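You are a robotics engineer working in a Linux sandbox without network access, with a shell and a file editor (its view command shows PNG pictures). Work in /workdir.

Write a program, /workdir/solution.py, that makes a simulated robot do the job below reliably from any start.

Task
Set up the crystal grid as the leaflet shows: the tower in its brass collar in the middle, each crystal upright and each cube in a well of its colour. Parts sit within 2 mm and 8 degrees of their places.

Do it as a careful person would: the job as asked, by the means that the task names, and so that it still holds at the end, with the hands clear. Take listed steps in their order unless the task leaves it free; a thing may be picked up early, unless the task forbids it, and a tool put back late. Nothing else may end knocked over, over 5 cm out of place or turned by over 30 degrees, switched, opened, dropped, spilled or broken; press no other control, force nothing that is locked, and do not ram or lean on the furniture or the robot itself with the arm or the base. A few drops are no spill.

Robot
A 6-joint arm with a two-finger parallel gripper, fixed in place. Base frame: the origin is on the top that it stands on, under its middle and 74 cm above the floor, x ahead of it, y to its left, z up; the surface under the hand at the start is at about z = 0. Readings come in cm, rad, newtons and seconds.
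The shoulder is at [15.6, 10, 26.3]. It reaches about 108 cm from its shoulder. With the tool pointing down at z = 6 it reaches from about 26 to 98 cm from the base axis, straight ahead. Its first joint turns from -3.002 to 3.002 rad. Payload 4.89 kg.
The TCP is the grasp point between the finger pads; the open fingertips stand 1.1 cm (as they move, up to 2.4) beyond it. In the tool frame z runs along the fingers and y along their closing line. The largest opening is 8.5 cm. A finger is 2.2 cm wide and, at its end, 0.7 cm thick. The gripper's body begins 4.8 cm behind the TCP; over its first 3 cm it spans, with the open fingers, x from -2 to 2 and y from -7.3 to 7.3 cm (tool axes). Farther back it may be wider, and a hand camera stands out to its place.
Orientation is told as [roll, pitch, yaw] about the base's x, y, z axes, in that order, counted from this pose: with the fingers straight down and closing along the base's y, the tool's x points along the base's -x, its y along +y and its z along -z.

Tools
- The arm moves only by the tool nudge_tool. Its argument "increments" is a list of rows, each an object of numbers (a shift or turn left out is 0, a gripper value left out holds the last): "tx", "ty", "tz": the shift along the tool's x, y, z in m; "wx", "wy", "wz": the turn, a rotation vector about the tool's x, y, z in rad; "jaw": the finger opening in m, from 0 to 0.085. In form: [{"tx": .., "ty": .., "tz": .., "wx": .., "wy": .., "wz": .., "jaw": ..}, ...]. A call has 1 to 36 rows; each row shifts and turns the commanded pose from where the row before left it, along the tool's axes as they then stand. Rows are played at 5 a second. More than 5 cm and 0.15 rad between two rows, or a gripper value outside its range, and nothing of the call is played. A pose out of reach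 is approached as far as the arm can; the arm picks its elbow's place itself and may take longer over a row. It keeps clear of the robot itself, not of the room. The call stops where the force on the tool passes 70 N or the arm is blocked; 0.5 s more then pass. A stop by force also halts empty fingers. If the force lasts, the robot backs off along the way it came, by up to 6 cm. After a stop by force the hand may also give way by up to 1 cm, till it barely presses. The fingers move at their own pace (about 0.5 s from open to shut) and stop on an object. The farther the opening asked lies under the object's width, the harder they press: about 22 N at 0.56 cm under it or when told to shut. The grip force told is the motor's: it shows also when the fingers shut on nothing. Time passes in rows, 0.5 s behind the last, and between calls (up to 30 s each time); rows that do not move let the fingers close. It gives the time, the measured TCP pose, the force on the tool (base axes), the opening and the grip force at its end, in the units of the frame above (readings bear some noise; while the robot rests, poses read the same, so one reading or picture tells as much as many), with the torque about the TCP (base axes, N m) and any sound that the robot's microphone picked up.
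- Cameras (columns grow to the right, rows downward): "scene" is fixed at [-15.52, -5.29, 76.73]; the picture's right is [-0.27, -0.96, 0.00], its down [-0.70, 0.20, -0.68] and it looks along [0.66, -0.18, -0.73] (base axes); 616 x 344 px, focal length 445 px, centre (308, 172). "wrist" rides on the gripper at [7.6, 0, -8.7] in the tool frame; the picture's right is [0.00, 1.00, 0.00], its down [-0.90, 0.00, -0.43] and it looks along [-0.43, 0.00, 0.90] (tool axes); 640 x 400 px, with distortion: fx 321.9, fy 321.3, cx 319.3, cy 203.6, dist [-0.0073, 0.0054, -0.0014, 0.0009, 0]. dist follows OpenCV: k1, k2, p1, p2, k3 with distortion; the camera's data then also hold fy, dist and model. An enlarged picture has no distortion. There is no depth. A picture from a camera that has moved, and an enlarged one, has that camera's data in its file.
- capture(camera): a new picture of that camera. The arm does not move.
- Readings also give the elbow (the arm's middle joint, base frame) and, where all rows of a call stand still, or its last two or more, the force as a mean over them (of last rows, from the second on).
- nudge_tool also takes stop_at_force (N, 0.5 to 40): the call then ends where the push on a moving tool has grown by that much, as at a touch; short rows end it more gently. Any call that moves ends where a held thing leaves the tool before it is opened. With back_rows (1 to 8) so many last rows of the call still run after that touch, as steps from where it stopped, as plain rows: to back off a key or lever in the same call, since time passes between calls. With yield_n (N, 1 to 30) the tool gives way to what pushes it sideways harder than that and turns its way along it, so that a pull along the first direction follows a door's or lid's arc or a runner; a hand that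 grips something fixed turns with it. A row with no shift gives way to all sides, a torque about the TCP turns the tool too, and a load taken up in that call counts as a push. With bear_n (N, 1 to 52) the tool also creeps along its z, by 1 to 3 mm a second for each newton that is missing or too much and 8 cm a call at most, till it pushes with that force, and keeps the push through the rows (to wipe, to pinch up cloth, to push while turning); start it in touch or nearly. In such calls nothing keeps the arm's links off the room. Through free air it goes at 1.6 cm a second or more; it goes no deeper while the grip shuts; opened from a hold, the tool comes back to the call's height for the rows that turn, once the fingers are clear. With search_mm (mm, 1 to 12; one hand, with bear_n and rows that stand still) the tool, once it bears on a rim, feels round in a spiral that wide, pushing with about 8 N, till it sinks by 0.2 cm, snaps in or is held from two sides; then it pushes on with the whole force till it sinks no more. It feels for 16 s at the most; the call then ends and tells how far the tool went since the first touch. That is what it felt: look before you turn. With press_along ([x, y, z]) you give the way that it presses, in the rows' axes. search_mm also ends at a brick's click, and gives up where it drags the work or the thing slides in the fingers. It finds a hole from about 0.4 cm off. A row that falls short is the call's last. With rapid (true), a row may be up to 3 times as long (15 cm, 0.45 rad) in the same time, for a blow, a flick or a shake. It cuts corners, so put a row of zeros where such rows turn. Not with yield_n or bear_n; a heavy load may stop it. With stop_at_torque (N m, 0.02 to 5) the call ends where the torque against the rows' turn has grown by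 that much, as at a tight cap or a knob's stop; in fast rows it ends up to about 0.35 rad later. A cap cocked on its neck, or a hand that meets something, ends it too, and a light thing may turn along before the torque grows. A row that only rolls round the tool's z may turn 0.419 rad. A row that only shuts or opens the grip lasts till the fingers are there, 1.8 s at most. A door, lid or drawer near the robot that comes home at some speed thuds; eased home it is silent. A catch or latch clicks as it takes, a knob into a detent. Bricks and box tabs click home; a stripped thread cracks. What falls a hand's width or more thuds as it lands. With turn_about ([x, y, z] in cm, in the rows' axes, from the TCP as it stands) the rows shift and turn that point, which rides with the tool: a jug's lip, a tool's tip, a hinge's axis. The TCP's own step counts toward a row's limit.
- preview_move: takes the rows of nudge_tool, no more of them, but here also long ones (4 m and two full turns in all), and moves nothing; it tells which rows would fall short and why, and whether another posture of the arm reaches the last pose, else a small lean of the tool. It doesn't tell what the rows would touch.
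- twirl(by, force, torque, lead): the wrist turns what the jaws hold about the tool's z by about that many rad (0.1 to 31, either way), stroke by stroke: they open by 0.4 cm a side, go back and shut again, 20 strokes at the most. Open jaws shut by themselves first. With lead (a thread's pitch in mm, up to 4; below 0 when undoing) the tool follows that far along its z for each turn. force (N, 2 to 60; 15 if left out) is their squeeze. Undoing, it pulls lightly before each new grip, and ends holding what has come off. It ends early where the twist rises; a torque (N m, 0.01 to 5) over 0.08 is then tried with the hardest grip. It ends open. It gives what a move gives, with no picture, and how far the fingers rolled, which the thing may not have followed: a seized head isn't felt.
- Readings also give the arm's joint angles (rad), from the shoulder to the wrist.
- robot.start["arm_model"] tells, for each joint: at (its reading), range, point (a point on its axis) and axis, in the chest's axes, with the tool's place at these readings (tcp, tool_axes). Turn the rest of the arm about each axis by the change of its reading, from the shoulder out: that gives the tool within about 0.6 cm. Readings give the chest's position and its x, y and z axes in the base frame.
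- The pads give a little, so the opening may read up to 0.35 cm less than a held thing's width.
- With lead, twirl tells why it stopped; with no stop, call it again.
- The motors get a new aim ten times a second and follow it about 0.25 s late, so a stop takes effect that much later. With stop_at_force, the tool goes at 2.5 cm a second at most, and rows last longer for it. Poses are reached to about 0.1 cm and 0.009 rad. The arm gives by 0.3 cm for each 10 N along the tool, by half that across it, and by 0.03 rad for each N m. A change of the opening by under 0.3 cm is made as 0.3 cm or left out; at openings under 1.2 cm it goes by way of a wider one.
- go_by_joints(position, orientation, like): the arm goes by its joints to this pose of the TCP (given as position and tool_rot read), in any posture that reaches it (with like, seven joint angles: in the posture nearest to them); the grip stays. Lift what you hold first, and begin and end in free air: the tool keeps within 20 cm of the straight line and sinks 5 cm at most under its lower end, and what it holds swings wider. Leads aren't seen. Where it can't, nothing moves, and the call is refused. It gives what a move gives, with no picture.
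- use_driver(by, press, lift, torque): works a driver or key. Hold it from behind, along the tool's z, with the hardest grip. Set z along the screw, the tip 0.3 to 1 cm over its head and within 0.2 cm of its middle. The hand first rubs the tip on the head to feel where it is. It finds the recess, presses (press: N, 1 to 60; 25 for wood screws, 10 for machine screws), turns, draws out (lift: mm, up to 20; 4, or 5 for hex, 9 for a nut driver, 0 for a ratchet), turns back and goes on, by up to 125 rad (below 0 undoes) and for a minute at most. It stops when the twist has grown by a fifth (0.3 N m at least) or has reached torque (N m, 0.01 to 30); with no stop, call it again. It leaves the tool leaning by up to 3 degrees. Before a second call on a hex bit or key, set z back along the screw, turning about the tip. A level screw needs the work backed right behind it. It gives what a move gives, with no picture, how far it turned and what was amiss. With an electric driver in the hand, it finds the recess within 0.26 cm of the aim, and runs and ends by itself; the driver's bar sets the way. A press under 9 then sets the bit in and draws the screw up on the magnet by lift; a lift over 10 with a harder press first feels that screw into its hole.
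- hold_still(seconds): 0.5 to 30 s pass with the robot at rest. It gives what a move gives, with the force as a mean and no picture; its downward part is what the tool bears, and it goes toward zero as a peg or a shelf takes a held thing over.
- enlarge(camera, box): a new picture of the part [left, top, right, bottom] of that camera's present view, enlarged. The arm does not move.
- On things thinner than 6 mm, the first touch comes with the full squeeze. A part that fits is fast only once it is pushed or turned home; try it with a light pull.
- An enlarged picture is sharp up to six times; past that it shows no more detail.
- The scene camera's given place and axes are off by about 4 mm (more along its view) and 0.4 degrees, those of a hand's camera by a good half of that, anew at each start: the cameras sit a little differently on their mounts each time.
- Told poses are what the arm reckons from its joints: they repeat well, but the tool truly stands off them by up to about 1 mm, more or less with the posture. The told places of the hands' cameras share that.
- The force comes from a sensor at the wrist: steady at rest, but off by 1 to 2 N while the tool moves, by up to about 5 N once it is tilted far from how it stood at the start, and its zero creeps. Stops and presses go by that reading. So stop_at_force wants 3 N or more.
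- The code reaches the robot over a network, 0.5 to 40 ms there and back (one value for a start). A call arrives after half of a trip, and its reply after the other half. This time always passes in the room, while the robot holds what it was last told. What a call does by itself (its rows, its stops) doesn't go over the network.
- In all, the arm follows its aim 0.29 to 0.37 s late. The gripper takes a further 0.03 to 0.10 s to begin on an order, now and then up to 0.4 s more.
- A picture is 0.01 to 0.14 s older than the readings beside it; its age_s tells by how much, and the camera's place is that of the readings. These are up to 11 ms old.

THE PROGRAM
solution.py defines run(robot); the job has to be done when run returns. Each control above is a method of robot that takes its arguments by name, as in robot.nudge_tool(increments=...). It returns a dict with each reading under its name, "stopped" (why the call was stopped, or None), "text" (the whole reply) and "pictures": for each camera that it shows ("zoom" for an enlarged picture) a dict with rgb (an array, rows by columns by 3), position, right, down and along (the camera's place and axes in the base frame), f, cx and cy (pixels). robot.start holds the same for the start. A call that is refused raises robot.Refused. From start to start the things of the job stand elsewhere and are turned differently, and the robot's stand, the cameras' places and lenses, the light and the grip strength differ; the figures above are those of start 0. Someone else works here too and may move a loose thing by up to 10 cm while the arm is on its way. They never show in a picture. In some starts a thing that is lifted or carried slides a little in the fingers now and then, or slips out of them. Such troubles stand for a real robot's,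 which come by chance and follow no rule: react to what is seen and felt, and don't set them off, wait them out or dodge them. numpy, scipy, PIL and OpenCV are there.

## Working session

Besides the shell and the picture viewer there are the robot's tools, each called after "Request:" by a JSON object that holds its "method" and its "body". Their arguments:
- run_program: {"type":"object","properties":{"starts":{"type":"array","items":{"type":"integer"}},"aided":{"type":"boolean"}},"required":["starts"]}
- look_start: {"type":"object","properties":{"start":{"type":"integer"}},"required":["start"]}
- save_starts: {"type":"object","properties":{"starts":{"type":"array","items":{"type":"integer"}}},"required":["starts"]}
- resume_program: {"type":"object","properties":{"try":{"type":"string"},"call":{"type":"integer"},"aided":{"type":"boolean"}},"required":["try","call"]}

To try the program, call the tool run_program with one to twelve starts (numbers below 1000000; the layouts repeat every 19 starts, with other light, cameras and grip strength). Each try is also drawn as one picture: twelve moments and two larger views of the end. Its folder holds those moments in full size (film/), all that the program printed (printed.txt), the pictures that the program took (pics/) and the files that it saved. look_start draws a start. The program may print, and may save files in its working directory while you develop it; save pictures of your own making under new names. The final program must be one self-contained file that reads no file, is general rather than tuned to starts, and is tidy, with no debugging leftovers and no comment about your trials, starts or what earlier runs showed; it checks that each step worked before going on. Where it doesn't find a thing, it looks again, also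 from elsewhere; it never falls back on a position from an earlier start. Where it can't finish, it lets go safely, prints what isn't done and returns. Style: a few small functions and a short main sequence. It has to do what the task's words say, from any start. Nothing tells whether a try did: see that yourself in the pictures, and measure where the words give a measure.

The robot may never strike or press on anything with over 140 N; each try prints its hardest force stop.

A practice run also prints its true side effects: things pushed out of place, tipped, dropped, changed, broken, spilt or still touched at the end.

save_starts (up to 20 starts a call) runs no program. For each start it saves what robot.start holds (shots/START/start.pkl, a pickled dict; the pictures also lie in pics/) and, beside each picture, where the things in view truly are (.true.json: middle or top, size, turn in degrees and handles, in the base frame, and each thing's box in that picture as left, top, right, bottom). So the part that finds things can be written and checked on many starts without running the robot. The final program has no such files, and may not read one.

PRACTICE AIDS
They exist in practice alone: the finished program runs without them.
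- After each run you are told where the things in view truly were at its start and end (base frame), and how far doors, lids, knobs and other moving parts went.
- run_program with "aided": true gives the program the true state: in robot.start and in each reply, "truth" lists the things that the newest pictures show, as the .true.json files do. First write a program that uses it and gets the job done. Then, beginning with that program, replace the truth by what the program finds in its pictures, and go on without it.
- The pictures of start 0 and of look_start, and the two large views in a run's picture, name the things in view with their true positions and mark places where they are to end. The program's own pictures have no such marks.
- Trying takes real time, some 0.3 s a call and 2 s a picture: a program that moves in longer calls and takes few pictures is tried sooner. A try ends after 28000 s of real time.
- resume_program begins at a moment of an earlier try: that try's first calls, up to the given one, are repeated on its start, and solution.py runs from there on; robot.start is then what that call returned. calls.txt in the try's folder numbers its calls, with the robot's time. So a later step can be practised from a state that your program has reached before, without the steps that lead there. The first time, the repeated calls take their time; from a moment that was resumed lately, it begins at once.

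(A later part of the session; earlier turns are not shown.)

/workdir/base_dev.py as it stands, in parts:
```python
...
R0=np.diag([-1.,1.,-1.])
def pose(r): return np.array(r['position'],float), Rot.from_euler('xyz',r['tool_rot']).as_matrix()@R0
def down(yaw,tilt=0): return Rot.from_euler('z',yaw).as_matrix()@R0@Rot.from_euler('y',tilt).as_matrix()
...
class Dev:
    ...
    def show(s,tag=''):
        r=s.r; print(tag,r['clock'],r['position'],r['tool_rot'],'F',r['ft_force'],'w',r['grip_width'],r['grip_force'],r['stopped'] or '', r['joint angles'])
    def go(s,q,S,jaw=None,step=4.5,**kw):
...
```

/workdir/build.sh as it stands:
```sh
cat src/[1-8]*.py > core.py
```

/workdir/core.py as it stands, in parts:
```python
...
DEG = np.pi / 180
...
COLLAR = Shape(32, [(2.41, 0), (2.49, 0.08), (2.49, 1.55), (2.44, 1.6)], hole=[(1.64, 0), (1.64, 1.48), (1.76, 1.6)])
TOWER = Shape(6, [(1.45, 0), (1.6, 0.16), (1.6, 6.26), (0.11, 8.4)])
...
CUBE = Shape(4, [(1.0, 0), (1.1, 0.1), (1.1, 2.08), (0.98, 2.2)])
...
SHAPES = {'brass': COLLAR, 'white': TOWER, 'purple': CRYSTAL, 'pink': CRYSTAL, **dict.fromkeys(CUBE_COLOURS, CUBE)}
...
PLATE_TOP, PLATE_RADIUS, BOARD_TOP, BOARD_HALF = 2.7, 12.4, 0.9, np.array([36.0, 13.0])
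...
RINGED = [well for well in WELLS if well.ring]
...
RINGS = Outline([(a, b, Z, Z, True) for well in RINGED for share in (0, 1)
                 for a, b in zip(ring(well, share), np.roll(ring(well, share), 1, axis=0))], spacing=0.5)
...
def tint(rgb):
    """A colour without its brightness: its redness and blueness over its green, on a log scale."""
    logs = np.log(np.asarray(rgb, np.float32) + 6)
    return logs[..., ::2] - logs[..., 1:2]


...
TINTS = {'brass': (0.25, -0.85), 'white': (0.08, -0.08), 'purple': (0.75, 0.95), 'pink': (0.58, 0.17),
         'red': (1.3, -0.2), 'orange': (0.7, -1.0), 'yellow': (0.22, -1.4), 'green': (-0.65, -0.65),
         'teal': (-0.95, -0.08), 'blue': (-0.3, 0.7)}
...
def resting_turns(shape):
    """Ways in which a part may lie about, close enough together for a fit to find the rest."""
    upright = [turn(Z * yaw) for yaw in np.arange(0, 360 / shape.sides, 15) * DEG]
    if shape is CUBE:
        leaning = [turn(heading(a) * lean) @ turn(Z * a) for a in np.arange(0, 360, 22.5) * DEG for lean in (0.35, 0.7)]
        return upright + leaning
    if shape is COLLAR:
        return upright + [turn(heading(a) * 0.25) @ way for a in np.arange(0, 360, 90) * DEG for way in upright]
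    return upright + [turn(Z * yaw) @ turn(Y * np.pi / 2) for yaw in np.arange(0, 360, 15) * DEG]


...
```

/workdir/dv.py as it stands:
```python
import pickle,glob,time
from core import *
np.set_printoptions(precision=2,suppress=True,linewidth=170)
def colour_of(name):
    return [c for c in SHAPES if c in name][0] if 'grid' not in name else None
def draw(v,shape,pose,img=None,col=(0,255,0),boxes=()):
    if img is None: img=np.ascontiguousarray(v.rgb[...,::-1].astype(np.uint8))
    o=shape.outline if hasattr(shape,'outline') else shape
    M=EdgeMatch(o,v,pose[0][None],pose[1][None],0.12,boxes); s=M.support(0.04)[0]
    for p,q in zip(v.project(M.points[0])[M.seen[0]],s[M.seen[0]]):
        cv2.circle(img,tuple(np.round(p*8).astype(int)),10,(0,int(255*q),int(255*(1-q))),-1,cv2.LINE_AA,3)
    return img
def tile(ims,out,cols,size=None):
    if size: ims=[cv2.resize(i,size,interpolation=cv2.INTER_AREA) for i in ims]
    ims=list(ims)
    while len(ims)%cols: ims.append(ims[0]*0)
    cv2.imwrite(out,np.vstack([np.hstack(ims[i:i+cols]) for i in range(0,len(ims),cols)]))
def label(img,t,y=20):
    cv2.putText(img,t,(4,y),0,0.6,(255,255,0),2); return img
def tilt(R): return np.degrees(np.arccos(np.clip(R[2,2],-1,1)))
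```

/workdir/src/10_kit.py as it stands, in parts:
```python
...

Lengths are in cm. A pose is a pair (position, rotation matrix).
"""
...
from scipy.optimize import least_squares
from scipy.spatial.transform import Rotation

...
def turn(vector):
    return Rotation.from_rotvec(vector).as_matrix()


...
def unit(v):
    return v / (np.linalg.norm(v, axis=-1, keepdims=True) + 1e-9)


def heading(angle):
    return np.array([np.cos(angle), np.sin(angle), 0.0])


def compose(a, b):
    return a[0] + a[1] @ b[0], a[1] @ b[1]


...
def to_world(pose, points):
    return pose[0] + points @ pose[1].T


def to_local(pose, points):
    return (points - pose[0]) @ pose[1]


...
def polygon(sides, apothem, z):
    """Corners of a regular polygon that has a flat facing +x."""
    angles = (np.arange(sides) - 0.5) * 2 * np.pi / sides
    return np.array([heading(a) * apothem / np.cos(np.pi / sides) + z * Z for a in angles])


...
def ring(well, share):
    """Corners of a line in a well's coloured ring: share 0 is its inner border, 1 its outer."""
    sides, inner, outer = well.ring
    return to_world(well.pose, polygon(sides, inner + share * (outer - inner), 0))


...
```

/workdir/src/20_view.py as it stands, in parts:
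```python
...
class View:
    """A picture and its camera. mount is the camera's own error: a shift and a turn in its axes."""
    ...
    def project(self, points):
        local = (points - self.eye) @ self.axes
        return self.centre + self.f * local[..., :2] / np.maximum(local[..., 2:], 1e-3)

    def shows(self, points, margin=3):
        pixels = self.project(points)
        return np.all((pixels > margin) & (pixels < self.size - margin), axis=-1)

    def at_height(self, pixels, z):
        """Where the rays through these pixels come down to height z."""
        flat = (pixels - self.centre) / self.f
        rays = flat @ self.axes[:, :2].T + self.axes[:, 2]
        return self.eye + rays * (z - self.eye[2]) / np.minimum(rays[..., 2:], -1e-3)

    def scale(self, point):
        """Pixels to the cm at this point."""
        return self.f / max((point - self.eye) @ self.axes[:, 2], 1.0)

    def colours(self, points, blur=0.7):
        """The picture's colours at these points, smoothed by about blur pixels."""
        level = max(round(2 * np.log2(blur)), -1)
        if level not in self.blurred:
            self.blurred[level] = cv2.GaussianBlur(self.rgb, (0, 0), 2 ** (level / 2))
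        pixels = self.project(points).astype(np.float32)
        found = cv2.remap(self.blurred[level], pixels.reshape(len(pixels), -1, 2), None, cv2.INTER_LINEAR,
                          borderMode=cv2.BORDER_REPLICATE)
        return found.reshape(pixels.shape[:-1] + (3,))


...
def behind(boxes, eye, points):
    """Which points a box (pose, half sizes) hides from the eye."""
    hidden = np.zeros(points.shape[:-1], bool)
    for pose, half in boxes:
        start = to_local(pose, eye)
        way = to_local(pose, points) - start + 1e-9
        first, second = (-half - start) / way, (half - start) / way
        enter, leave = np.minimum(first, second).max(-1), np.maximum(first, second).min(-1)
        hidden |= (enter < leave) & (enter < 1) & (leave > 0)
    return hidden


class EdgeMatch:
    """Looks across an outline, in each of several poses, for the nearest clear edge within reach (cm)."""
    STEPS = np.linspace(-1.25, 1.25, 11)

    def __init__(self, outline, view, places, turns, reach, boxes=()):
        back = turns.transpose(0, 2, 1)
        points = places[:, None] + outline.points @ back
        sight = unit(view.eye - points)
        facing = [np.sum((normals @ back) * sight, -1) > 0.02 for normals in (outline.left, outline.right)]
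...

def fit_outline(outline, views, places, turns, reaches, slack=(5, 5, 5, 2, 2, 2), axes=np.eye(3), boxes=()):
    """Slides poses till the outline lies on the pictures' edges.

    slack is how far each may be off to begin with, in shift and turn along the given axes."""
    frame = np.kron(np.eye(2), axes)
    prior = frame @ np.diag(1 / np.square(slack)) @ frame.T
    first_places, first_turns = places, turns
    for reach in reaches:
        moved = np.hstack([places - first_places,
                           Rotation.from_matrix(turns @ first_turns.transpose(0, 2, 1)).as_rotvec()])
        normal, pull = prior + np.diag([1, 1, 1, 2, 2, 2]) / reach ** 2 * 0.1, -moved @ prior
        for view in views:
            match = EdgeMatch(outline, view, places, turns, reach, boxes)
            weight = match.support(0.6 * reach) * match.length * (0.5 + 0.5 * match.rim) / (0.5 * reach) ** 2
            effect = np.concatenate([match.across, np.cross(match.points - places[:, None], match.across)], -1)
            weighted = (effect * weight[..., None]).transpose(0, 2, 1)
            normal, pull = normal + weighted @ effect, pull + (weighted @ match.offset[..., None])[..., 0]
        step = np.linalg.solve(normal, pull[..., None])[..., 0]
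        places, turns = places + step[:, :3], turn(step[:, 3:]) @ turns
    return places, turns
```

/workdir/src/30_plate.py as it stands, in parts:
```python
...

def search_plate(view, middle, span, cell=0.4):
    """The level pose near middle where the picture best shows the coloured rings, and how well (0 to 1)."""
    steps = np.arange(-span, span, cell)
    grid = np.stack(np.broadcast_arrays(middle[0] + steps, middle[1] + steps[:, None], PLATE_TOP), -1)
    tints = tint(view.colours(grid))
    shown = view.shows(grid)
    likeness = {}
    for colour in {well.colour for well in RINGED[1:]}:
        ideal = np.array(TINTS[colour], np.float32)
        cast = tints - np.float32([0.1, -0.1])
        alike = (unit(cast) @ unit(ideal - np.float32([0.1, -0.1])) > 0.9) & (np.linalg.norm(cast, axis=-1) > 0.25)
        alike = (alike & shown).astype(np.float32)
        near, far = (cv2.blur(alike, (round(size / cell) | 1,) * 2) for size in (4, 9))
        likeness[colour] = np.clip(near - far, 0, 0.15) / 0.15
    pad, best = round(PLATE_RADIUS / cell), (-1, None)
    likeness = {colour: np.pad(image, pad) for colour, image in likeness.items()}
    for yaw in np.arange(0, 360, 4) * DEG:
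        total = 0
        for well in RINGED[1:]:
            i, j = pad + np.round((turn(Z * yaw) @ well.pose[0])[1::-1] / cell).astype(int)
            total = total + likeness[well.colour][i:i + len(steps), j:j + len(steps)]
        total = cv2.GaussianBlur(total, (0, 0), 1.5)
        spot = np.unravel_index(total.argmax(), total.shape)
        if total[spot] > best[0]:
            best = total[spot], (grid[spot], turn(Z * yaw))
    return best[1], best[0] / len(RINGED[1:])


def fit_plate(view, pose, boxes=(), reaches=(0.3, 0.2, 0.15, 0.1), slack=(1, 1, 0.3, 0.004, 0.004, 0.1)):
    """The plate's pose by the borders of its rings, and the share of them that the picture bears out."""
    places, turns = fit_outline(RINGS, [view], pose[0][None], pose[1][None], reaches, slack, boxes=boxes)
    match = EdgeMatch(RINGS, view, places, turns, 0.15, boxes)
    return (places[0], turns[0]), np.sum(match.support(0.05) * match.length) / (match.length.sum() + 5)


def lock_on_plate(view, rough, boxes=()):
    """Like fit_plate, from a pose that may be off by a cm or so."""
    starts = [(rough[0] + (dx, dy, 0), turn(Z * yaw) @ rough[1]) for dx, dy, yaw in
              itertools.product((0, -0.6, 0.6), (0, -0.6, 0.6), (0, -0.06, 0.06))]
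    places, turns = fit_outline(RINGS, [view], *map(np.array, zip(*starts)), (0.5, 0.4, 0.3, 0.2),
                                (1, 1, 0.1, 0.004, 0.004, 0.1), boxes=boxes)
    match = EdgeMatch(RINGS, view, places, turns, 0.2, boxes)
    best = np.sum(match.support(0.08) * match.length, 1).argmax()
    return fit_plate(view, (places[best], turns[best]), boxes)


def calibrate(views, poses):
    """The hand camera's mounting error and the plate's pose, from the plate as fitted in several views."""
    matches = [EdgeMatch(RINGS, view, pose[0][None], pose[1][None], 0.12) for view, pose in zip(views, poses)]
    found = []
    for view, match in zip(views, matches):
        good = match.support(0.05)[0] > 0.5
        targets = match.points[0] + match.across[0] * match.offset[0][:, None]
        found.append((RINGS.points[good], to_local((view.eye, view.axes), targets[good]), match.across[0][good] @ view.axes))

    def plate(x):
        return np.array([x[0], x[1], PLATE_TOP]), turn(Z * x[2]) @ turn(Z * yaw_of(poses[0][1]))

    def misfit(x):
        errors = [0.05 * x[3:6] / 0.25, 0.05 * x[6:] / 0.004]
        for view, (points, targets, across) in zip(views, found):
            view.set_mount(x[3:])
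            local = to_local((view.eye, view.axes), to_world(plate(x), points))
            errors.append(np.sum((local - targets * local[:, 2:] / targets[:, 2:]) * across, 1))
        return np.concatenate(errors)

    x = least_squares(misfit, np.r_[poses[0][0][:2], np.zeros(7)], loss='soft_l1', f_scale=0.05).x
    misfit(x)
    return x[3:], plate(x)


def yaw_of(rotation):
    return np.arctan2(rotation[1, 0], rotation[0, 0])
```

View /workdir/view/a.png

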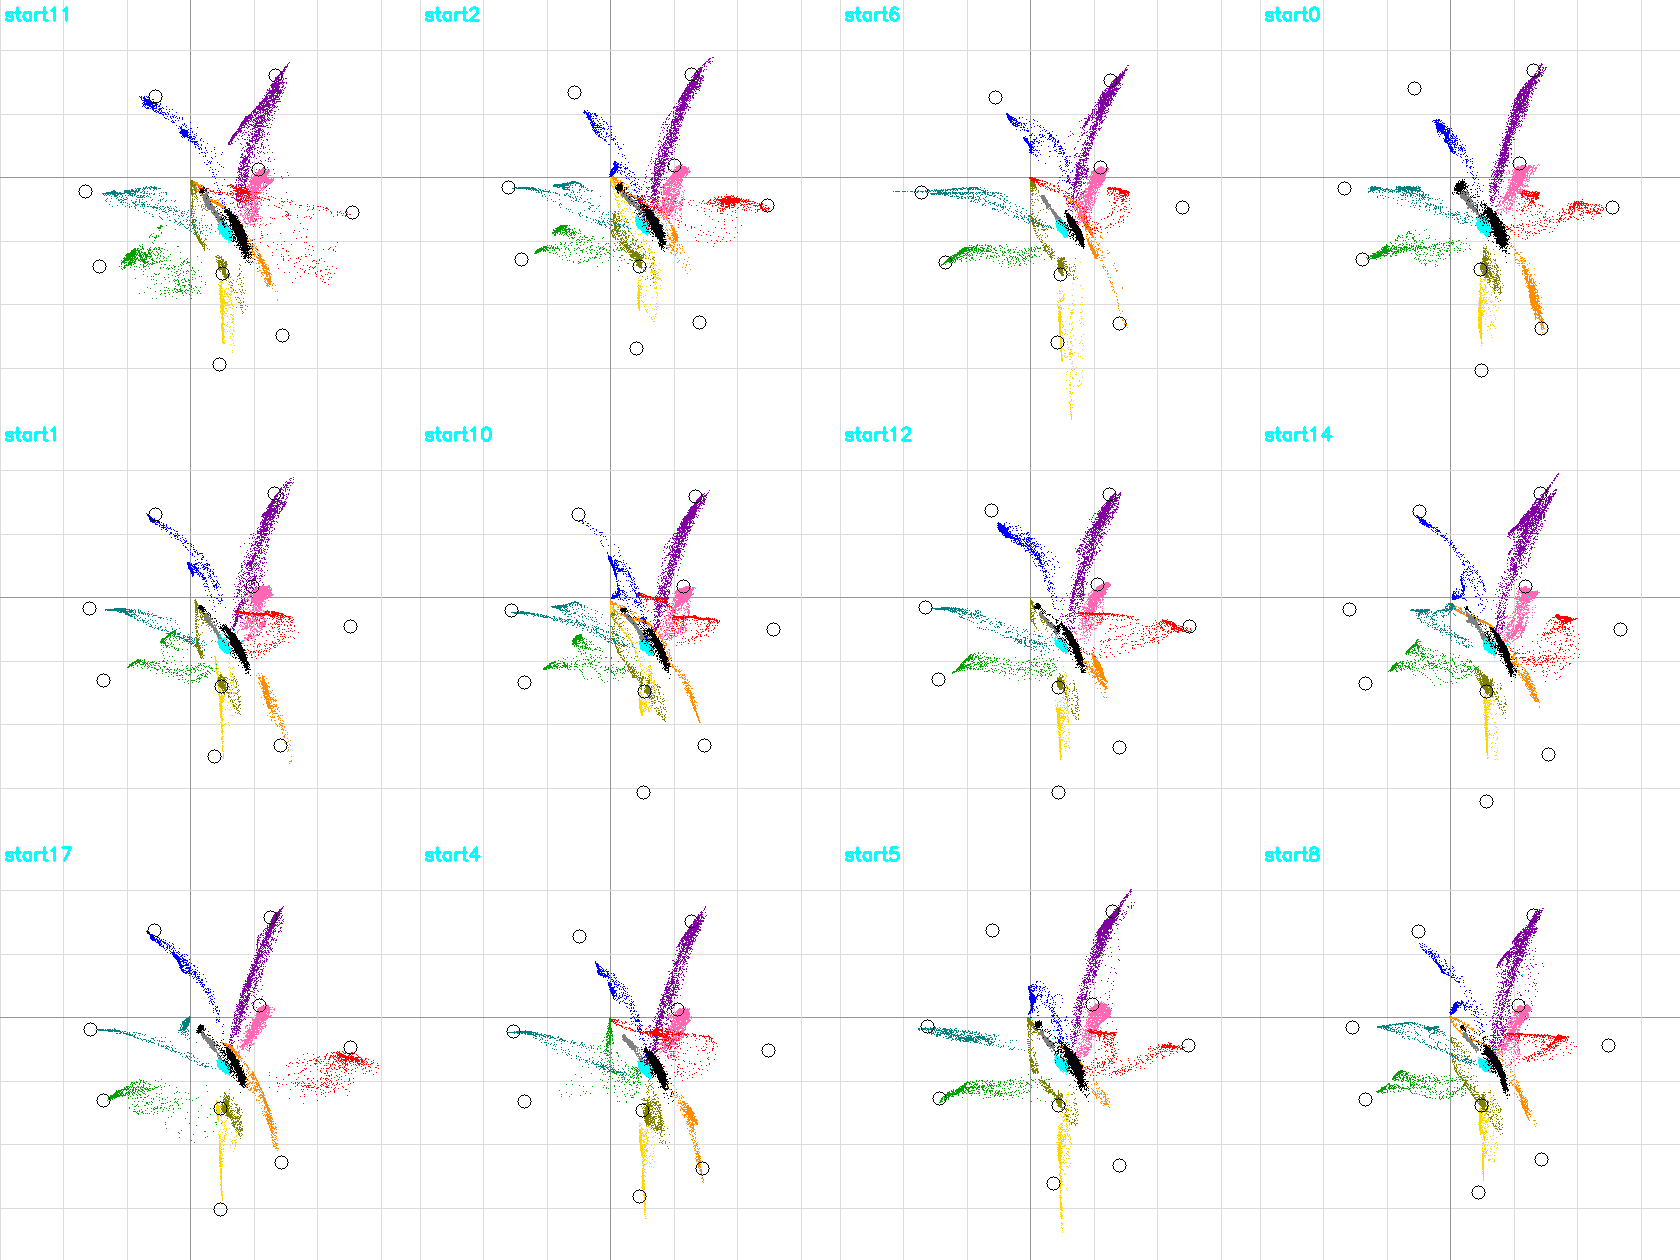

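```bash
cd /workdir; python3 - <<'E'
s=open('/workdir/src/20_view.py').read()
a=s.index('class EdgeMatch'); b=s.index('def fit_outline')
s=s[:a]+'''def contrast(change, brightness):
    """The size of a change of colour against the brightness there; a change of hue counts extra."""
    change = change / (brightness + 15)
    grey = change.mean(-1, keepdims=True)
    return np.sqrt(grey[..., 0] ** 2 + 2 * np.sum((change - grey) ** 2, -1))


class Drawing:
    """An outline as a view would show it, in each of several poses."""

    def __init__(self, outline, view, places, turns, boxes=()):
        back = turns.transpose(0, 2, 1)
        self.view, self.points = view, places[:, None] + outline.points @ back
        sight = unit(view.eye - self.points)
        facing = [np.sum((normals @ back) * sight, -1) > 0.02 for normals in (outline.left, outline.right)]
        across = np.cross(outline.along @ back, sight)
        self.rim = facing[0] != facing[1]
        self.seen = (self.rim | facing[0] & outline.sharp) & view.shows(self.points)
        self.seen &= ~behind(boxes, view.eye, self.points)
        self.length = outline.length * np.linalg.norm(across, axis=-1) * self.seen
        self.across = unit(across)

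    def match(self, reach):
        """Looks across the outline for the nearest clear edge within reach (cm); sets offset and strength."""
        self.offset, self.strength = np.zeros((2,) + self.seen.shape)
        if not self.seen.any():
            return self
        step, steps = reach / 4, np.arange(-5, 6)
        line = self.points[self.seen][:, None] + self.across[self.seen][:, None] * (steps * step)[:, None]
        colours = self.view.colours(line, 0.6 * step * self.view.scale(self.points[0, 0]))
        slope = contrast(colours[:, 2:] - colours[:, :-2], colours.mean((1, 2), keepdims=True))
        low, top, high = slope[:, :-2], slope[:, 1:-1], slope[:, 2:]
        peak = (top >= low) & (top > high)
        merit = peak * top / (top + 0.1) * np.exp(-(steps[2:-2] / 4) ** 2)
        best = np.arange(len(line)), merit.argmax(1)
        low, top, high = low[best], top[best], high[best]
        fraction = np.clip((high - low) / (2 * np.maximum(2 * top - low - high, 1e-6)), -0.5, 0.5)
        self.offset[self.seen] = (best[1] - 3 + fraction) * step
        self.strength[self.seen] = peak[best] * top ** 2 / (top ** 2 + 0.04 ** 2)
        return self

    def support(self, tolerance):
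        """From 0 to 1 for each point: how clearly the picture has an edge just there."""
        return self.strength * np.exp(-0.5 * (self.offset / tolerance) ** 2)


'''+s[b:]
s=s.replace('''def fit_outline(outline, views, places''','def fit_outline(outline, view, places')
a=s.index('        normal, pull = prior'); 
s=s[:a]+'''        drawing = Drawing(outline, view, places, turns, boxes).match(reach)
        weight = drawing.support(0.6 * reach) * drawing.length * (0.5 + 0.5 * drawing.rim) / (0.5 * reach) ** 2
        effect = np.concatenate([drawing.across, np.cross(drawing.points - places[:, None], drawing.across)], -1)
        weighted = (effect * weight[..., None]).transpose(0, 2, 1)
        normal = weighted @ effect + prior + np.eye(6) * 0.02 / reach ** 2
        step = np.linalg.solve(normal, weighted @ drawing.offset[..., None] - (moved @ prior)[..., None])[..., 0]
        places, turns = places + step[:, :3], turn(step[:, 3:]) @ turns
    return places, turns
'''
s=s.replace('''        pixels = self.project(points).astype(np.float32)
        found = cv2.remap(self.blurred[level], pixels.reshape(len(pixels), -1, 2), None, cv2.INTER_LINEAR,
                          borderMode=cv2.BORDER_REPLICATE)
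        return found.reshape(pixels.shape[:-1] + (3,))''','''        pixels = self.project(points).astype(np.float32).reshape(-1, 2)
        sheet = np.resize(pixels, (len(pixels) // 1000 + 1, 1000, 2))
        found = cv2.remap(self.blurred[level], sheet, None, cv2.INTER_LINEAR, borderMode=cv2.BORDER_REPLICATE)
        return found.reshape(-1, 3)[:len(pixels)].reshape(points.shape)''')
open('/workdir/src/20_view.py','w').write(s)
s=open('/workdir/src/30_plate.py').read()
s=s.replace("fit_outline(RINGS, [view],","fit_outline(RINGS, view,")
s=s.replace("EdgeMatch(RINGS, view, places, turns, 0.15, boxes)","Drawing(RINGS, view, places, turns, boxes).match(0.15)")
s=s.replace("EdgeMatch(RINGS, view, places, turns, 0.2, boxes)","Drawing(RINGS, view, places, turns, boxes).match(0.2)")
s=s.replace("EdgeMatch(RINGS, view, pose[0][None], pose[1][None], 0.12)","Drawing(RINGS, view, pose[0][None], pose[1][None]).match(0.12)")
a=s.index('TINTS =');b=s.index('def search_plate')
s=s[:a]+'''TINTS = {'brass': (0.27, -0.75), 'white': (0.12, -0.16), 'purple': (0.65, 0.8), 'pink': (0.54, 0.08),
         'red': (1.25, -0.23), 'orange': (0.7, -1.18), 'yellow': (0.21, -1.38), 'green': (-0.68, -0.67),
         'teal': (-0.82, -0.1), 'blue': (-0.28, 0.65)}


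'''+s[b:]
open('/workdir/src/30_plate.py','w').write(s)
s=open('dv.py').read()
s=s.replace("EdgeMatch(o,v,pose[0][None],pose[1][None],0.12,boxes)","Drawing(o,v,pose[0][None],pose[1][None],boxes).match(0.12)")
open('dv.py','w').write(s)
E
cat > src/40_parts.py <<'E'


# ---------------------------------------------------------------- the parts

class Ground:
    """The table, the board on it and the plate on that."""

    def __init__(self, plate):
        self.board = self.plate = plate

    def height(self, points, margin=0.0):
        """The height of the ground under these points, with board and plate grown by margin."""
        on_board = np.all(np.abs(to_local(self.board, points)[..., :2]) < BOARD_HALF + margin, -1)
        on_plate = np.linalg.norm((points - self.plate[0])[..., :2], axis=-1) < PLATE_RADIUS + margin
        return np.maximum(on_board * BOARD_TOP, on_plate * PLATE_TOP)

    def settle(self, shape, eye, places, turns):
        """Slides a part along the line of sight till it rests on the ground."""
        for _ in range(3):
            points = places[:, None] + shape.outline.points @ turns.transpose(0, 2, 1)
            gap = np.min(points[..., 2] - self.height(points, -0.25), 1)
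            places = places + (places - eye) * (gap / np.maximum(eye[2] - places[:, 2], 1))[:, None]
        return places


def flats(shape):
    """The outward normals of the faces that a part can rest on."""
    sides = [] if shape.round else [heading(k * 2 * np.pi / shape.sides) for k in range(shape.sides)]
    return np.array([-Z] + [Z] * (shape.height < 3) + sides)


def levelled(shape, turns):
    """Each turn made level on its lowest face, and by how much it leant."""
    normals = flats(shape) @ turns.transpose(0, 2, 1)
    lowest = normals[np.arange(len(turns)), normals[..., 2].argmin(1)]
    lean = np.arccos(np.clip(-lowest[:, 2], -1, 1))
    return turn(unit(np.cross(lowest, -Z)) * lean[:, None]) @ turns, lean


def likely_turns(shape):
    """Ways in which a part may lie about, close enough together for a fit to find the rest."""
    def spun(ways, step, whole=360):
        return [turn(Z * yaw) @ way for yaw in np.arange(0, whole, step) * DEG for way in ways]

    upright = spun([np.eye(3)], 6, 360 / shape.sides)
    if shape is CUBE:
        return upright + spun([turn(X * 0.3), turn(X * 0.55), turn(X * 0.75), turn((X + Y) * 0.3), turn((X + Y) * 0.55)], 12)
    if shape is COLLAR:
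        return upright + spun([turn(X * lean) @ way for lean in (0.27, 1.57) for way in upright[::3]], 30)
    lying = turn(Y * np.pi / 2)
    return upright + spun([lying], 6) + spun([turn(Y * 1.3), turn(Y * 1.8), lying @ turn(Z * np.pi / 6)], 12)


def edge_maps(view, shrink):
    """The shrunk picture's edges, sorted by the direction across them into eight maps."""
    small = cv2.GaussianBlur(cv2.resize(view.rgb, None, fx=shrink, fy=shrink, interpolation=cv2.INTER_AREA), (0, 0), 0.6)
    dy, dx = np.gradient(small, axis=(0, 1))
    brightness = small.mean(-1, keepdims=True)
    slopes = np.array([contrast(dx * np.cos(a) + dy * np.sin(a), brightness) for a in np.arange(8) * np.pi / 8], np.float32)
    clear = np.maximum(slopes - 2 * np.roll(slopes, 4, axis=0), 0)
    clear = [np.maximum(image - 0.7 * cv2.blur(image, (9, 9)), 0) for image in clear]
    return np.array([cv2.GaussianBlur(cv2.dilate(image / (image + 0.025), np.ones((2, 2))), (0, 0), 0.6) for image in clear])


def edge_weights(drawing):
    """What a point adds to the evidence for a pose when it lies on an edge, and what it costs anyway."""
    return drawing.length * np.where(drawing.rim, 1, 0.7), drawing.length * np.where(drawing.rim, 0.45, 0.18)


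def search_part(shape, view, places, turns, span, boxes=()):
    """Shifts each pose across the picture, by up to span, to where it best matches the edges. Best first."""
    shrink = 12 / view.scale(places[0])
    reach = round(12 * span)
    maps = np.pad(edge_maps(view, shrink), ((0, 0), (reach, reach + 1), (reach, reach + 1)))
    windows = np.lib.stride_tricks.sliding_window_view(maps, (2 * reach + 1,) * 2, axis=(1, 2))
    drawing = Drawing(shape.outline, view, places, turns, boxes)
    pixels = view.project(drawing.points)
    normal = view.project(drawing.points + 0.1 * drawing.across) - pixels
    bins = np.round(np.arctan2(normal[..., 1], normal[..., 0]) * 8 / np.pi).astype(int) % 8
    cells = np.round((pixels + 0.5) * shrink).astype(int)
    gain, cost = edge_weights(drawing)
    scores, shifted = [], []
    for i, seen in enumerate(drawing.seen):
        total = np.tensordot(gain[i, seen].astype(np.float32), windows[bins[i, seen], cells[i, seen, 1], cells[i, seen, 0]], 1)
        spot = np.unravel_index(total.argmax(), total.shape)
        scores.append(total[spot] - 0.6 * cost[i].sum())
        shifted.append(view.at_height(view.project(places[i]) + (np.array(spot[::-1]) - reach) / shrink, places[i, 2]))
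    order = np.argsort(scores)[::-1]
    return np.array(shifted)[order], turns[order]


def rate(shape, view, places, turns, boxes=()):
    """For each pose: the evidence for it (cm of edge), and the share of its rim that the picture bears out."""
    drawing = Drawing(shape.outline, view, places, turns, boxes).match(0.12)
    support, rim = drawing.support(0.04), drawing.length * drawing.rim
    gain, cost = edge_weights(drawing)
    return np.sum(gain * support - cost, 1), np.sum(rim * support, 1) / (rim.sum(1) + 0.5)


FINE = (0.25, 0.2, 0.15, 0.12, 0.1, 0.08)


def fit_loose_part(shape, view, pixel, ground, boxes=()):
    """The pose of a part that rests on the ground near this pixel, with its evidence and its borne-out share."""
    turns = np.array(likely_turns(shape))
    places = ground.settle(shape, view.eye, np.tile(view.at_height(pixel, 2.0), (len(turns), 1)), turns)
    places, turns = search_part(shape, view, places, turns, 0.6 + 0.4 * shape.radius, boxes)
    level = levelled(shape, turns)[1] < 0.01
    keep = np.r_[np.flatnonzero(level)[:5], np.flatnonzero(~level)[:6]]
    places, turns = ground.settle(shape, view.eye, places[keep], turns[keep]), turns[keep]
    free = fit_outline(shape.outline, view, places, turns, (0.3,) + FINE, (1, 1, 0.5, 0.3, 0.3, 0.3), boxes=boxes)
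    places, turns = np.concatenate([places, free[0]]), levelled(shape, np.concatenate([turns, free[1]]))[0]
    if shape is CUBE:
        ways = np.array([np.eye(3), turn(X * np.pi / 2), turn(Y * np.pi / 2)])
        best = np.argsort(-rate(shape, view, *free, boxes)[0])[:3]
        free = np.repeat(free[0][best], 3, 0), (free[1][best][:, None] @ ways).reshape(-1, 3, 3)
        best = np.r_[:2, best + len(keep)]
        places, turns = np.repeat(places[best], 3, 0), (turns[best][:, None] @ ways).reshape(-1, 3, 3)
    fits = []
    for (places, turns), tilt, doubt in ((places, turns), 0.005, 0), (free, 0.3, 2.5):
        places = ground.settle(shape, view.eye, places, turns)
        places, turns = fit_outline(shape.outline, view, places, turns, FINE, (1, 1, 0.1, tilt, tilt, 0.3), boxes=boxes)
        evidence, share = rate(shape, view, places, turns, boxes)
        fits += zip(evidence - doubt, share, zip(places, turns))
    evidence, share, pose = max(fits, key=lambda fit: fit[0])
    return pose, evidence, share
E
sh build.sh
cat > t_fit.py <<'E'
from dv import *
import sys
C=pickle.load(open('calib.pkl','rb'))
rng=np.random.default_rng(0); bad=[]; errs=[]; T=0;n=0
for f,(m,P) in C.items():
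    L=pickle.load(open(f,'rb')); G=Ground(P)
    for e in L:
        if e['tag'] not in('near','far'): continue
        t=e['target']; c=colour_of(t['name']); v=View(e['pic'],m)
        sh=SHAPES[c]; t0=time.time()
        p,ev,share=fit_loose_part(sh,v,v.project(np.array(t['centre'])+rng.normal(0,0.4,3)),G); T+=time.time()-t0;n+=1
        er=p[0]-t['centre']; ti=tilt(p[1]); ti=min(ti,180-ti); per=360/sh.sides; ey=(np.degrees(yaw_of(p[1]))-t['yaw']+per/2)%per-per/2
        lean=levelled(sh,p[1][None])[1][0]/DEG
        ok=np.abs(er).max()<0.3 and abs(lean-t['tilt']%90)<4 and (abs(ey)<3 or t['tilt']>5 or ti>80) 
        if t['tilt']==0 and ok and ti<10: errs.append((sh.height,*er,ti,ey,share,ev))
        if not ok or share<0.6 or abs(ti-t['tilt'])>5:
            print(f[9:-8],e['tag'],c,er,'tilt %.0f/%d yaw %.1f ev %.1f sh %.2f'%(ti,t['tilt'],ey,ev,share),'' if ok else 'BAD')
        if not ok or share<.6:
            bad+= [label(draw(v,sh,p)[:,120:520].copy(),f[9:-8]+c)]
errs=np.array(errs)
for h in np.unique(errs[:,0]):
    E=errs[errs[:,0]==h,1:]; print(h,len(E),E.mean(0),E.std(0),E[:,-2:].min(0))
print(T/n,n)
if bad: tile(bad[:18],'view/a.png',6,(300,298))
E
python3 t_fit.py
```

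```text
start2 far white [-0.05 -0.33  0.01] tilt 90/90 yaw -8.6 ev 17.7 sh 0.93 BAD
start4 far white [-0.3  -0.03 -0.  ] tilt 0/0 yaw 0.0 ev 13.9 sh 0.94 BAD
1.6 22 [-0.03  0.03  0.01  0.02 -0.15  0.88 28.81] [0.05 0.07 0.04 0.01 0.18 0.04 1.23] [ 0.78 26.62]
2.2 122 [-0.03  0.02  0.    0.01 -0.09  0.91  9.76] [0.06 0.07 0.01 0.01 0.34 0.03 1.  ] [0.79 6.04]
4.9 130 [-0.03  0.02 -0.04  0.02 -0.08  0.89  9.13] [0.06 0.06 0.   0.01 0.33 0.02 1.09] [0.82 5.73]
8.4 21 [-0.02  0.02  0.    0.05 -0.07  0.9  13.54] [0.06 0.04 0.01 0.03 0.23 0.03 2.15] [0.84 8.01]
0.10244851807753245 336
```

```bash
cd /workdir; cat > src/15_hand.py <<'E'


# ---------------------------------------------------------------- the robot's build

DOWN = np.diag([-1.0, 1.0, -1.0])
SHOULDER = np.array([6.0, 0.0, 26.3])
CAMERA, CAMERA_AXIS = np.array([7.6, 0.0, -8.7]), unit(np.array([-0.43, 0.0, 0.9]))


def box(x, y, z, frame=(np.zeros(3), np.eye(3))):
    """A box (pose, half sizes) from its extents in a frame."""
    low, high = np.sort([x, y, z], axis=1).T
    return (to_world(frame, (low + high) / 2), frame[1]), (high - low) / 2


def gap_to_boxes(boxes, points):
    """How far each point stays from the nearest box; below zero inside one."""
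    gap = np.full(points.shape[:-1], np.inf)
    for pose, half in boxes:
        outside = np.abs(to_local(pose, points)) - half
        gap = np.minimum(gap, np.linalg.norm(np.maximum(outside, 0), axis=-1) + np.minimum(outside.max(-1), 0))
    return gap


STAND = [box((-11, 15), (-22, 13), (6.5, 10)), box((-9, 0), (-19.5, -10.5), (10, 120)), box((-3, 15), (-9, 9), (10, 34))]


def fingertip(opening):
    """How far the fingertips stand beyond the TCP."""
    return -3.3 + np.sqrt(5.7 ** 2 - (opening / 2 - 0.6) ** 2)


def hand_boxes(opening, tool=(np.zeros(3), np.eye(3))):
    """The fingers, then the gripper's body and the camera."""
    inner, tip = opening / 2, fingertip(opening)
    finger = [(1.1, 0.7, tip - 3.75, tip), (0.9, 1.35, tip - 3.75, tip - 0.65), (1.4, 1.6, tip - 5, tip - 3.5),
              (1.8, 3.2, tip - 6.2, tip - 4.1), (1.8, 4.3, -7, -4.8)]
    boxes = [box((-x, x), (side * inner, side * (inner + y)), z, tool) for x, y, *z in finger for side in (1, -1)]
    return boxes + [box((-2, 2), (-6, 6), (-9.2, -4.8), tool), box((-3.8, 3.8), (-3.8, 3.8), (-18, -8.3), tool),
                    box((-5.4, -3), (-2, 2), (-12, -7.6), tool), box((3.7, 9.7), (-1.3, 1.3), (-12, -8), tool)]


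def hand_points(opening):
    """Points on the corners and edges of the hand, in the tool frame."""
    spots = np.array([s for s in itertools.product((-1, 0, 1), repeat=3) if np.count_nonzero(s) > 1])
    return np.vstack([pose[0] + spots * half for pose, half in hand_boxes(opening)])


class Posture:
    """The arm, elbow up, for a tool pose."""

    def __init__(self, tool):
        wrist = tool[0] - 24.2 * tool[1][:, 2]
        x, y, _ = wrist - SHOULDER
        self.pan = np.arctan2(y, x) - np.arcsin(min(13.4 / np.hypot(x, y), 1))
        ahead, side = heading(self.pan), heading(self.pan + np.pi / 2)
        link = unit(np.cross(tool[1][:, 2], side))
        self.roll = np.arctan2(link @ tool[1][:, 1], -link @ tool[1][:, 0])
        joint = wrist - 10 * link
        out, up = (joint - SHOULDER) @ ahead, joint[2] - SHOULDER[2]
        self.span = np.hypot(out, up)
        lift = np.arctan2(up, out) + np.arccos(np.clip((self.span ** 2 + 42.5 ** 2 - 39.2 ** 2) / (85 * self.span), -1, 1))
        elbow = SHOULDER + 42.5 * (np.cos(lift) * ahead + np.sin(lift) * Z)
        forearm_end = joint - 13.4 * side
        self.joints = np.array([wrist, joint, forearm_end, (2 * forearm_end + elbow) / 3])

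    def possible(self, spare=0.0):
        return 16 + spare < self.span < 81 - spare and -1.87 < self.pan < 1.6 and abs(self.roll) < 2.9 - 0.05 * spare
E
cat >> src/40_parts.py <<'E'


def gap_to_segment(points, a, b):
    share = np.clip((points - a) @ (b - a) / ((b - a) @ (b - a)), 0, 1)
    return np.linalg.norm(points - a - share[..., None] * (b - a), axis=-1)


NEUTRAL, BOARD_TINT, TABLE_TINT = np.array([(0.02, -0.03), (0.27, -0.38), (0.42, -0.56)])
COLOURS = list(TINTS)


def name_tints(tints):
    """For each tint the number of the colour that it is, allowing for glare and for mirrored wood."""
    gaps = [np.min([gap_to_segment(tints, start, np.array(TINTS[colour]) * 1.1 - 0.1 * start)
                    for start in (NEUTRAL, BOARD_TINT, TABLE_TINT)[:1 if colour == 'white' else 3]], axis=0)
            for colour in COLOURS]
    vivid = gap_to_segment(tints, NEUTRAL, TABLE_TINT)
    return np.where(vivid < 0.1, COLOURS.index('white'), np.argmin(gaps, axis=0))


def colour_of(shape, view, pose, cast):
    """Which of its shape's colours a fitted part has; None if it has none of them."""
    corners = shape.corners * (0.88, 0.88, 0.9)
    spots = corners if shape.round else (corners[:, None] * 0.7 + corners * 0.3).reshape(-1, 3)
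    tints = tint(view.colours(to_world(pose, spots), 1.5)) - cast
    if shape is TOWER:
        return 'white' if np.median(gap_to_segment(tints, NEUTRAL, 0.8 * BOARD_TINT)) < 0.08 else None
    vivid = gap_to_segment(tints, NEUTRAL, TABLE_TINT)
    telling = tints[vivid > max(0.6 * np.percentile(vivid, 90), 0.06)]
    if len(telling) < 0.04 * len(tints):
        return None
    gaps = {colour: np.median(np.min([gap_to_segment(telling, start, np.array(TINTS[colour]) * 1.3 - 0.3 * start)
                                      for start in (NEUTRAL, BOARD_TINT, TABLE_TINT)], axis=0))
            for colour in COLOURS if SHAPES[colour] is shape}
    colour = min(gaps, key=gaps.get)
    return colour if gaps[colour] < 0.17 else None


def silhouette(view, points, grow=0.0):
    """A mask of the picture within the hull of these points, grown by so many cm."""
    mask = np.zeros(view.rgb.shape[:2], np.uint8)
    hull = cv2.convexHull(np.clip(view.project(points), -5000, 5000).round().astype(np.int32))
    cv2.fillConvexPoly(mask, hull, 1)
    if grow:
        cv2.polylines(mask, [hull], True, 1, min(round(2 * grow * view.scale(points[0])) + 1, 50))
    return mask > 0


def foreground(view, ground, boxes, cast):
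    """Masks of where the work area is in plain sight, and of what there is neither wood nor print."""
    coarse = np.stack(np.meshgrid(np.arange(2, view.size[0], 4), np.arange(2, view.size[1] + 2, 4)), -1)
    spots = view.at_height(coarse, 1.0)
    local = to_local(ground.board, spots)
    plain = (np.abs(local[..., 0]) < 60) & (np.abs(local[..., 1] + 7) < 39) & ~behind(boxes, view.eye, spots)
    plain &= np.linalg.norm(spots - view.eye, axis=-1) < 65

    def enlarged(mask):
        return cv2.resize(mask.astype(np.uint8), None, fx=4, fy=4, interpolation=cv2.INTER_NEAREST)[:view.size[1]] > 0

    plain = enlarged(cv2.erode(plain.astype(np.uint8), np.ones((3, 3))))
    rgb = cv2.GaussianBlur(view.rgb, (0, 0), 1.0)
    tints, bright = tint(rgb) - cast, rgb.max(-1)
    usual = cv2.medianBlur(bright.astype(np.uint8), 101).astype(np.float32)
    odd = (gap_to_segment(tints, 0.9 * BOARD_TINT, TABLE_TINT) > 0.13) & (bright > 25)
    vivid = gap_to_segment(tints, NEUTRAL, TABLE_TINT) > 0.13
    odd &= vivid | (bright > 0.7 * usual)
    odd |= bright > np.minimum(1.9 * usual, 248)
    disc = np.vstack([polygon(32, PLATE_RADIUS, z) for z in (0, BOARD_TOP - PLATE_TOP)])
    on_plate = silhouette(view, to_world(ground.plate, disc), 0.2)
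    if (on_plate & plain).any():
        odd &= ~on_plate | vivid & (bright > 45) | (bright > 2 * np.median(bright[on_plate & plain]) + 20)
        for well in RINGED:
            outer, inner = (to_world(ground.plate, ring(well, share)) for share in (1.6, -0.6))
            odd &= ~silhouette(view, outer) | silhouette(view, inner)
    return plain, odd & plain, tints


def blobs(view, mask, tints):
    """(colour, pixel) of each patch of one colour in the mask that is big enough for a part, largest first."""
    mask = cv2.morphologyEx(mask.astype(np.uint8), cv2.MORPH_OPEN, np.ones((4, 4))) > 0
    names = np.full(mask.shape, -1)
    names[mask] = name_tints(tints[mask])
    found = []
    for number, colour in enumerate(COLOURS):
        patches = cv2.morphologyEx((names == number).astype(np.uint8), cv2.MORPH_CLOSE, np.ones((5, 5)))
        _, _, stats, middles = cv2.connectedComponentsWithStats(patches)
        for stat, middle in zip(stats[1:], middles[1:]):
            area = stat[4] / view.scale(view.at_height(middle, 2.0)) ** 2
            if 0.8 < area < 70:
                found.append((area, colour, middle))
    return [(colour, middle) for _, colour, middle in sorted(found, key=lambda blob: -blob[0])]
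E
python3 - <<'E'
s=open('/workdir/src/40_parts.py').read()
s=s.replace("""        self.board = self.plate = plate
""","""        self.board = self.plate = plate
        foot = compose(plate, (np.array([0, 14.2, -PLATE_TOP]), turn(X * -0.505)))
        self.fixtures = STAND + [box((-21.3, 21.3), (0, 16), (0, 30.6), foot)]
""")
open('/workdir/src/40_parts.py','w').write(s)
E
sed -i 's/^def colour_of(name)/def cname(name)/' dv.py; sed -i "s/colour_of(t\['name'\])/cname(t['name'])/" t_fit.py
sh build.sh
cat > t_det.py <<'E'
from dv import *
C=pickle.load(open('calib.pkl','rb')); ims=[]; tot=[0,0,0]; T=0
def tool(r): return np.array(r['position']),Rotation.from_euler('xyz',r['tool_rot']).as_matrix()@DOWN
for f,(m,P) in C.items():
    L=pickle.load(open(f,'rb')); G=Ground(P); things=[t for t in L[-1]['things'] if cname(t['name'])]
    v=View(L[3]['pic'],m); g=np.array([(x,y,-1.8) for x in np.arange(-35,35,1.) for y in np.arange(-12,12,1.) if np.hypot(x,y)>14.5]); g=to_world(P,g); g=g[v.shows(g)]
    cast=np.median(tint(v.colours(g)),0)-BOARD_TINT; print(f,cast)
    for e in L:
        if e['tag'] in('near','far'):
            t=e['target']; c=cname(t['name']); v=View(e['pic'],m)
            p,ev,sh=fit_loose_part(SHAPES[c],v,v.project(np.array(t['centre'])),G); got=colour_of(SHAPES[c],v,p,cast)
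            if got!=c: print('   colour',e['tag'],c,got)
        if e['tag'] not in('survey','hover'): continue
        v=View(e['pic'],m); t0=time.time(); B=G.fixtures+hand_boxes(e['r']['grip_width'],tool(e['r']))
        plain,odd,tn=foreground(v,G,B,cast); bl=blobs(v,odd,tn); T+=time.time()-t0
        im=np.ascontiguousarray(v.rgb[...,::-1].astype(np.uint8)); im[~plain]//=3; bad=False; used=set()
        for t in things:
            c=np.array(t['centre']); uv=v.project(c)
            hit=[i for i,b in enumerate(bl) if np.linalg.norm(b[1]-uv)/v.scale(c)<0.6+SHAPES[cname(t['name'])].radius]; used|=set(hit)
            if v.shows(c,12) and plain[int(uv[1]),int(uv[0])]:
                tot[0]+=1
                if not hit: tot[1]+=1; bad=True; cv2.circle(im,uv.astype(int),25,(0,0,255),2)
        for i,(c,uv) in enumerate(bl):
            if i not in used: tot[2]+=1; bad=True
            cv2.putText(im,c[:3],uv.astype(int),0,0.5,(0,255,0) if i in used else (255,0,255),2)
        cs,_=cv2.findContours(odd.astype(np.uint8),cv2.RETR_LIST,cv2.CHAIN_APPROX_NONE); cv2.drawContours(im,cs,-1,(255,255,0),1)
        if bad: ims.append(label(im,f[9:-8]))
print(tot,len(ims),T); tile(ims[::max(1,len(ims)//12)][:12],'view/a.png',3,(600,372))
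E
python3 t_det.py
```

```text
runs/005_start11/log.pkl [-0.   -0.05]
   colour near orange red
runs/005_start2/log.pkl [-0.02  0.  ]
   colour far orange red
   colour near orange red
   colour near green teal
runs/005_start6/log.pkl [-0.03 -0.02]
   colour near yellow None
runs/006_start0/log.pkl [-0.01 -0.01]
runs/006_start1/log.pkl [-0.01 -0.01]
   colour far green teal
runs/006_start10/log.pkl [ 0.02 -0.02]
runs/006_start12/log.pkl [-0.03 -0.01]
   colour far orange red
   colour near green teal
runs/006_start14/log.pkl [ 0.05 -0.02]
   colour near orange blue
runs/006_start17/log.pkl [-0.   -0.02]
runs/006_start4/log.pkl [-0.01 -0.04]
runs/006_start5/log.pkl [-0.03  0.01]
   colour far orange red
runs/006_start8/log.pkl [-0.01 -0.01]
[0, 0, 0] 0 7.385592222213745Traceback (most recent call last):
  File "/workdir/t_det.py", line 28, in <module>
    print(tot,len(ims),T); tile(ims[::max(1,len(ims)//12)][:12],'view/a.png',3,(600,372))
                           ~~~~^^^^^^^^^^^^^^^^^^^^^^^^^^^^^^^^^^^^^^^^^^^^^^^^^^^^^^^^^^
  File "/workdir/dv.py", line 17, in tile
    cv2.imwrite(out,np.vstack([np.hstack(ims[i:i+cols]) for i in range(0,len(ims),cols)]))
                    ~~~~~~~~~^^^^^^^^^^^^^^^^^^^^^^^^^^^^^^^^^^^^^^^^^^^^^^^^^^^^^^^^^^^^
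    return _nx.concatenate(arrs, 0, dtype=dtype, casting=casting)
           ~~~~~~~~~~~~~~~^^^^^^^^^^^^^^^^^^^^^^^^^^^^^^^^^^^^^^^
ValueError: need at least one array to concatenate
```

View /workdir/view/a.png

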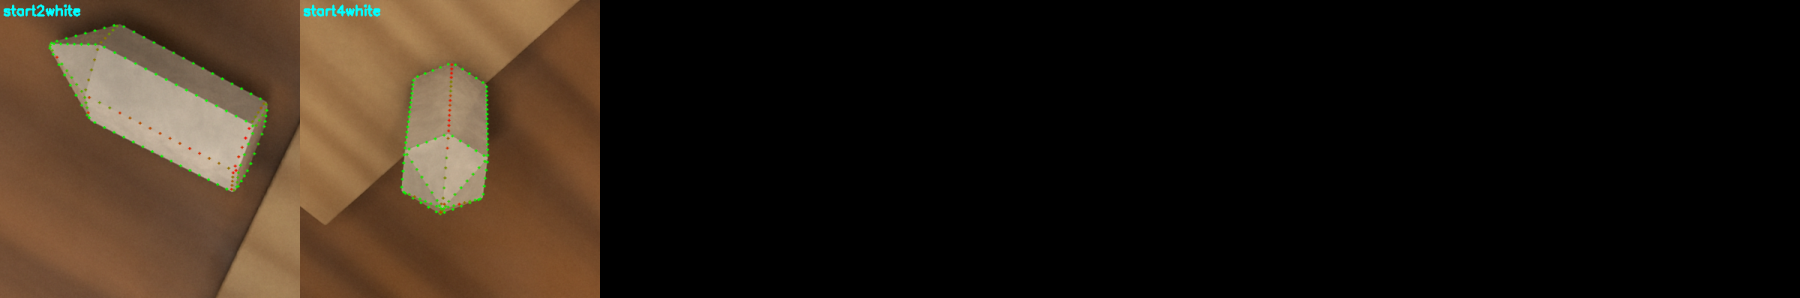

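```bash
cd /workdir; python3 - <<'E'
s=open('/workdir/src/20_view.py').read()
s=s.replace("(enter < leave) & (enter < 1) & (leave > 0)","(enter < leave) & (enter > 0) & (enter < 1)")
open('/workdir/src/20_view.py','w').write(s)
s=open('/workdir/src/40_parts.py').read()
a=s.index('def name_tints');b=s.index('def silhouette')
s=s[:a]+'''def shades(colour):
    """The tints that a glossy part of this colour takes as it mirrors more or less of the lamp and the wood."""
    def light(of):
        rgb = np.exp([of[0], 0, of[1]]) ** 2.2
        return rgb / rgb.max()

    amounts = np.r_[0, np.geomspace(0.004, 4, 30)]
    own = [light(np.array(TINTS[colour]) * depth) for depth in (0.9, 1, 1.1, 1.25)]
    mirrored = [light(NEUTRAL), light(BOARD_TINT), light(TABLE_TINT), light((NEUTRAL + BOARD_TINT) / 2)]
    logs = np.log([a + amount * b for a in own for b in mirrored for amount in amounts]) / 2.2
    return cKDTree(logs[:, ::2] - logs[:, 1:2])


SHADES = {colour: shades(colour) for colour in COLOURS}


def name_tints(tints):
    """For each tint the number of its colour."""
    gaps = [SHADES[colour].query(tints)[0] + 0.02 * np.linalg.norm(tints - TINTS[colour], axis=-1) for colour in COLOURS]
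    return np.where(gap_to_segment(tints, NEUTRAL, TABLE_TINT) < 0.1, COLOURS.index('white'), np.argmin(gaps, axis=0))


def colour_of(shape, view, pose, cast):
    """Which of its shape's colours a fitted part has; None if that is not plain."""
    corners = shape.corners * 0.93
    spots = corners if shape.round else np.vstack([(corners[:, None] * k + corners * (1 - k)).reshape(-1, 3) for k in (0.7, 0.9)])
    rgb = view.colours(to_world(pose, spots), 1.0)
    tints = tint(rgb[rgb.max(1) < 235]) - cast
    if len(tints) < 20:
        return None
    if shape is TOWER:
        return 'white' if np.median(gap_to_segment(tints, NEUTRAL, 0.8 * BOARD_TINT)) < 0.08 else None
    vivid = gap_to_segment(tints, NEUTRAL, TABLE_TINT)
    telling = tints[vivid > max(0.5 * np.percentile(vivid, 90), 0.08)]
    if len(telling) < 8:
        return None
    gaps = sorted((np.mean(SHADES[colour].query(telling)[0]), colour) for colour in COLOURS if SHAPES[colour] is shape)
    best, second = gaps[0][0], gaps[1][0] if len(gaps) > 1 else 1
    return gaps[0][1] if best < 0.12 and second > 1.5 * best + 0.02 else None


'''+s[b:]
open('/workdir/src/40_parts.py','w').write(s)
s=open('/workdir/src/10_kit.py').read()
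s=s.replace("from scipy.spatial.transform","from scipy.spatial import cKDTree\nfrom scipy.spatial.transform")
open('/workdir/src/10_kit.py','w').write(s)
E
sh build.sh; python3 t_det.py
```

```text
runs/005_start11/log.pkl [-0.   -0.05]
runs/005_start2/log.pkl [-0.02  0.  ]
runs/005_start6/log.pkl [-0.03 -0.02]
runs/006_start0/log.pkl [-0.01 -0.01]
runs/006_start1/log.pkl [-0.01 -0.01]
runs/006_start10/log.pkl [ 0.02 -0.02]
runs/006_start12/log.pkl [-0.03 -0.01]
runs/006_start14/log.pkl [ 0.05 -0.02]
runs/006_start17/log.pkl [-0.   -0.02]
runs/006_start4/log.pkl [-0.01 -0.04]
runs/006_start5/log.pkl [-0.03  0.01]
   colour far brass None
   colour near brass None
runs/006_start8/log.pkl [-0.01 -0.01]
[571, 0, 265] 55 11.068058729171753
```

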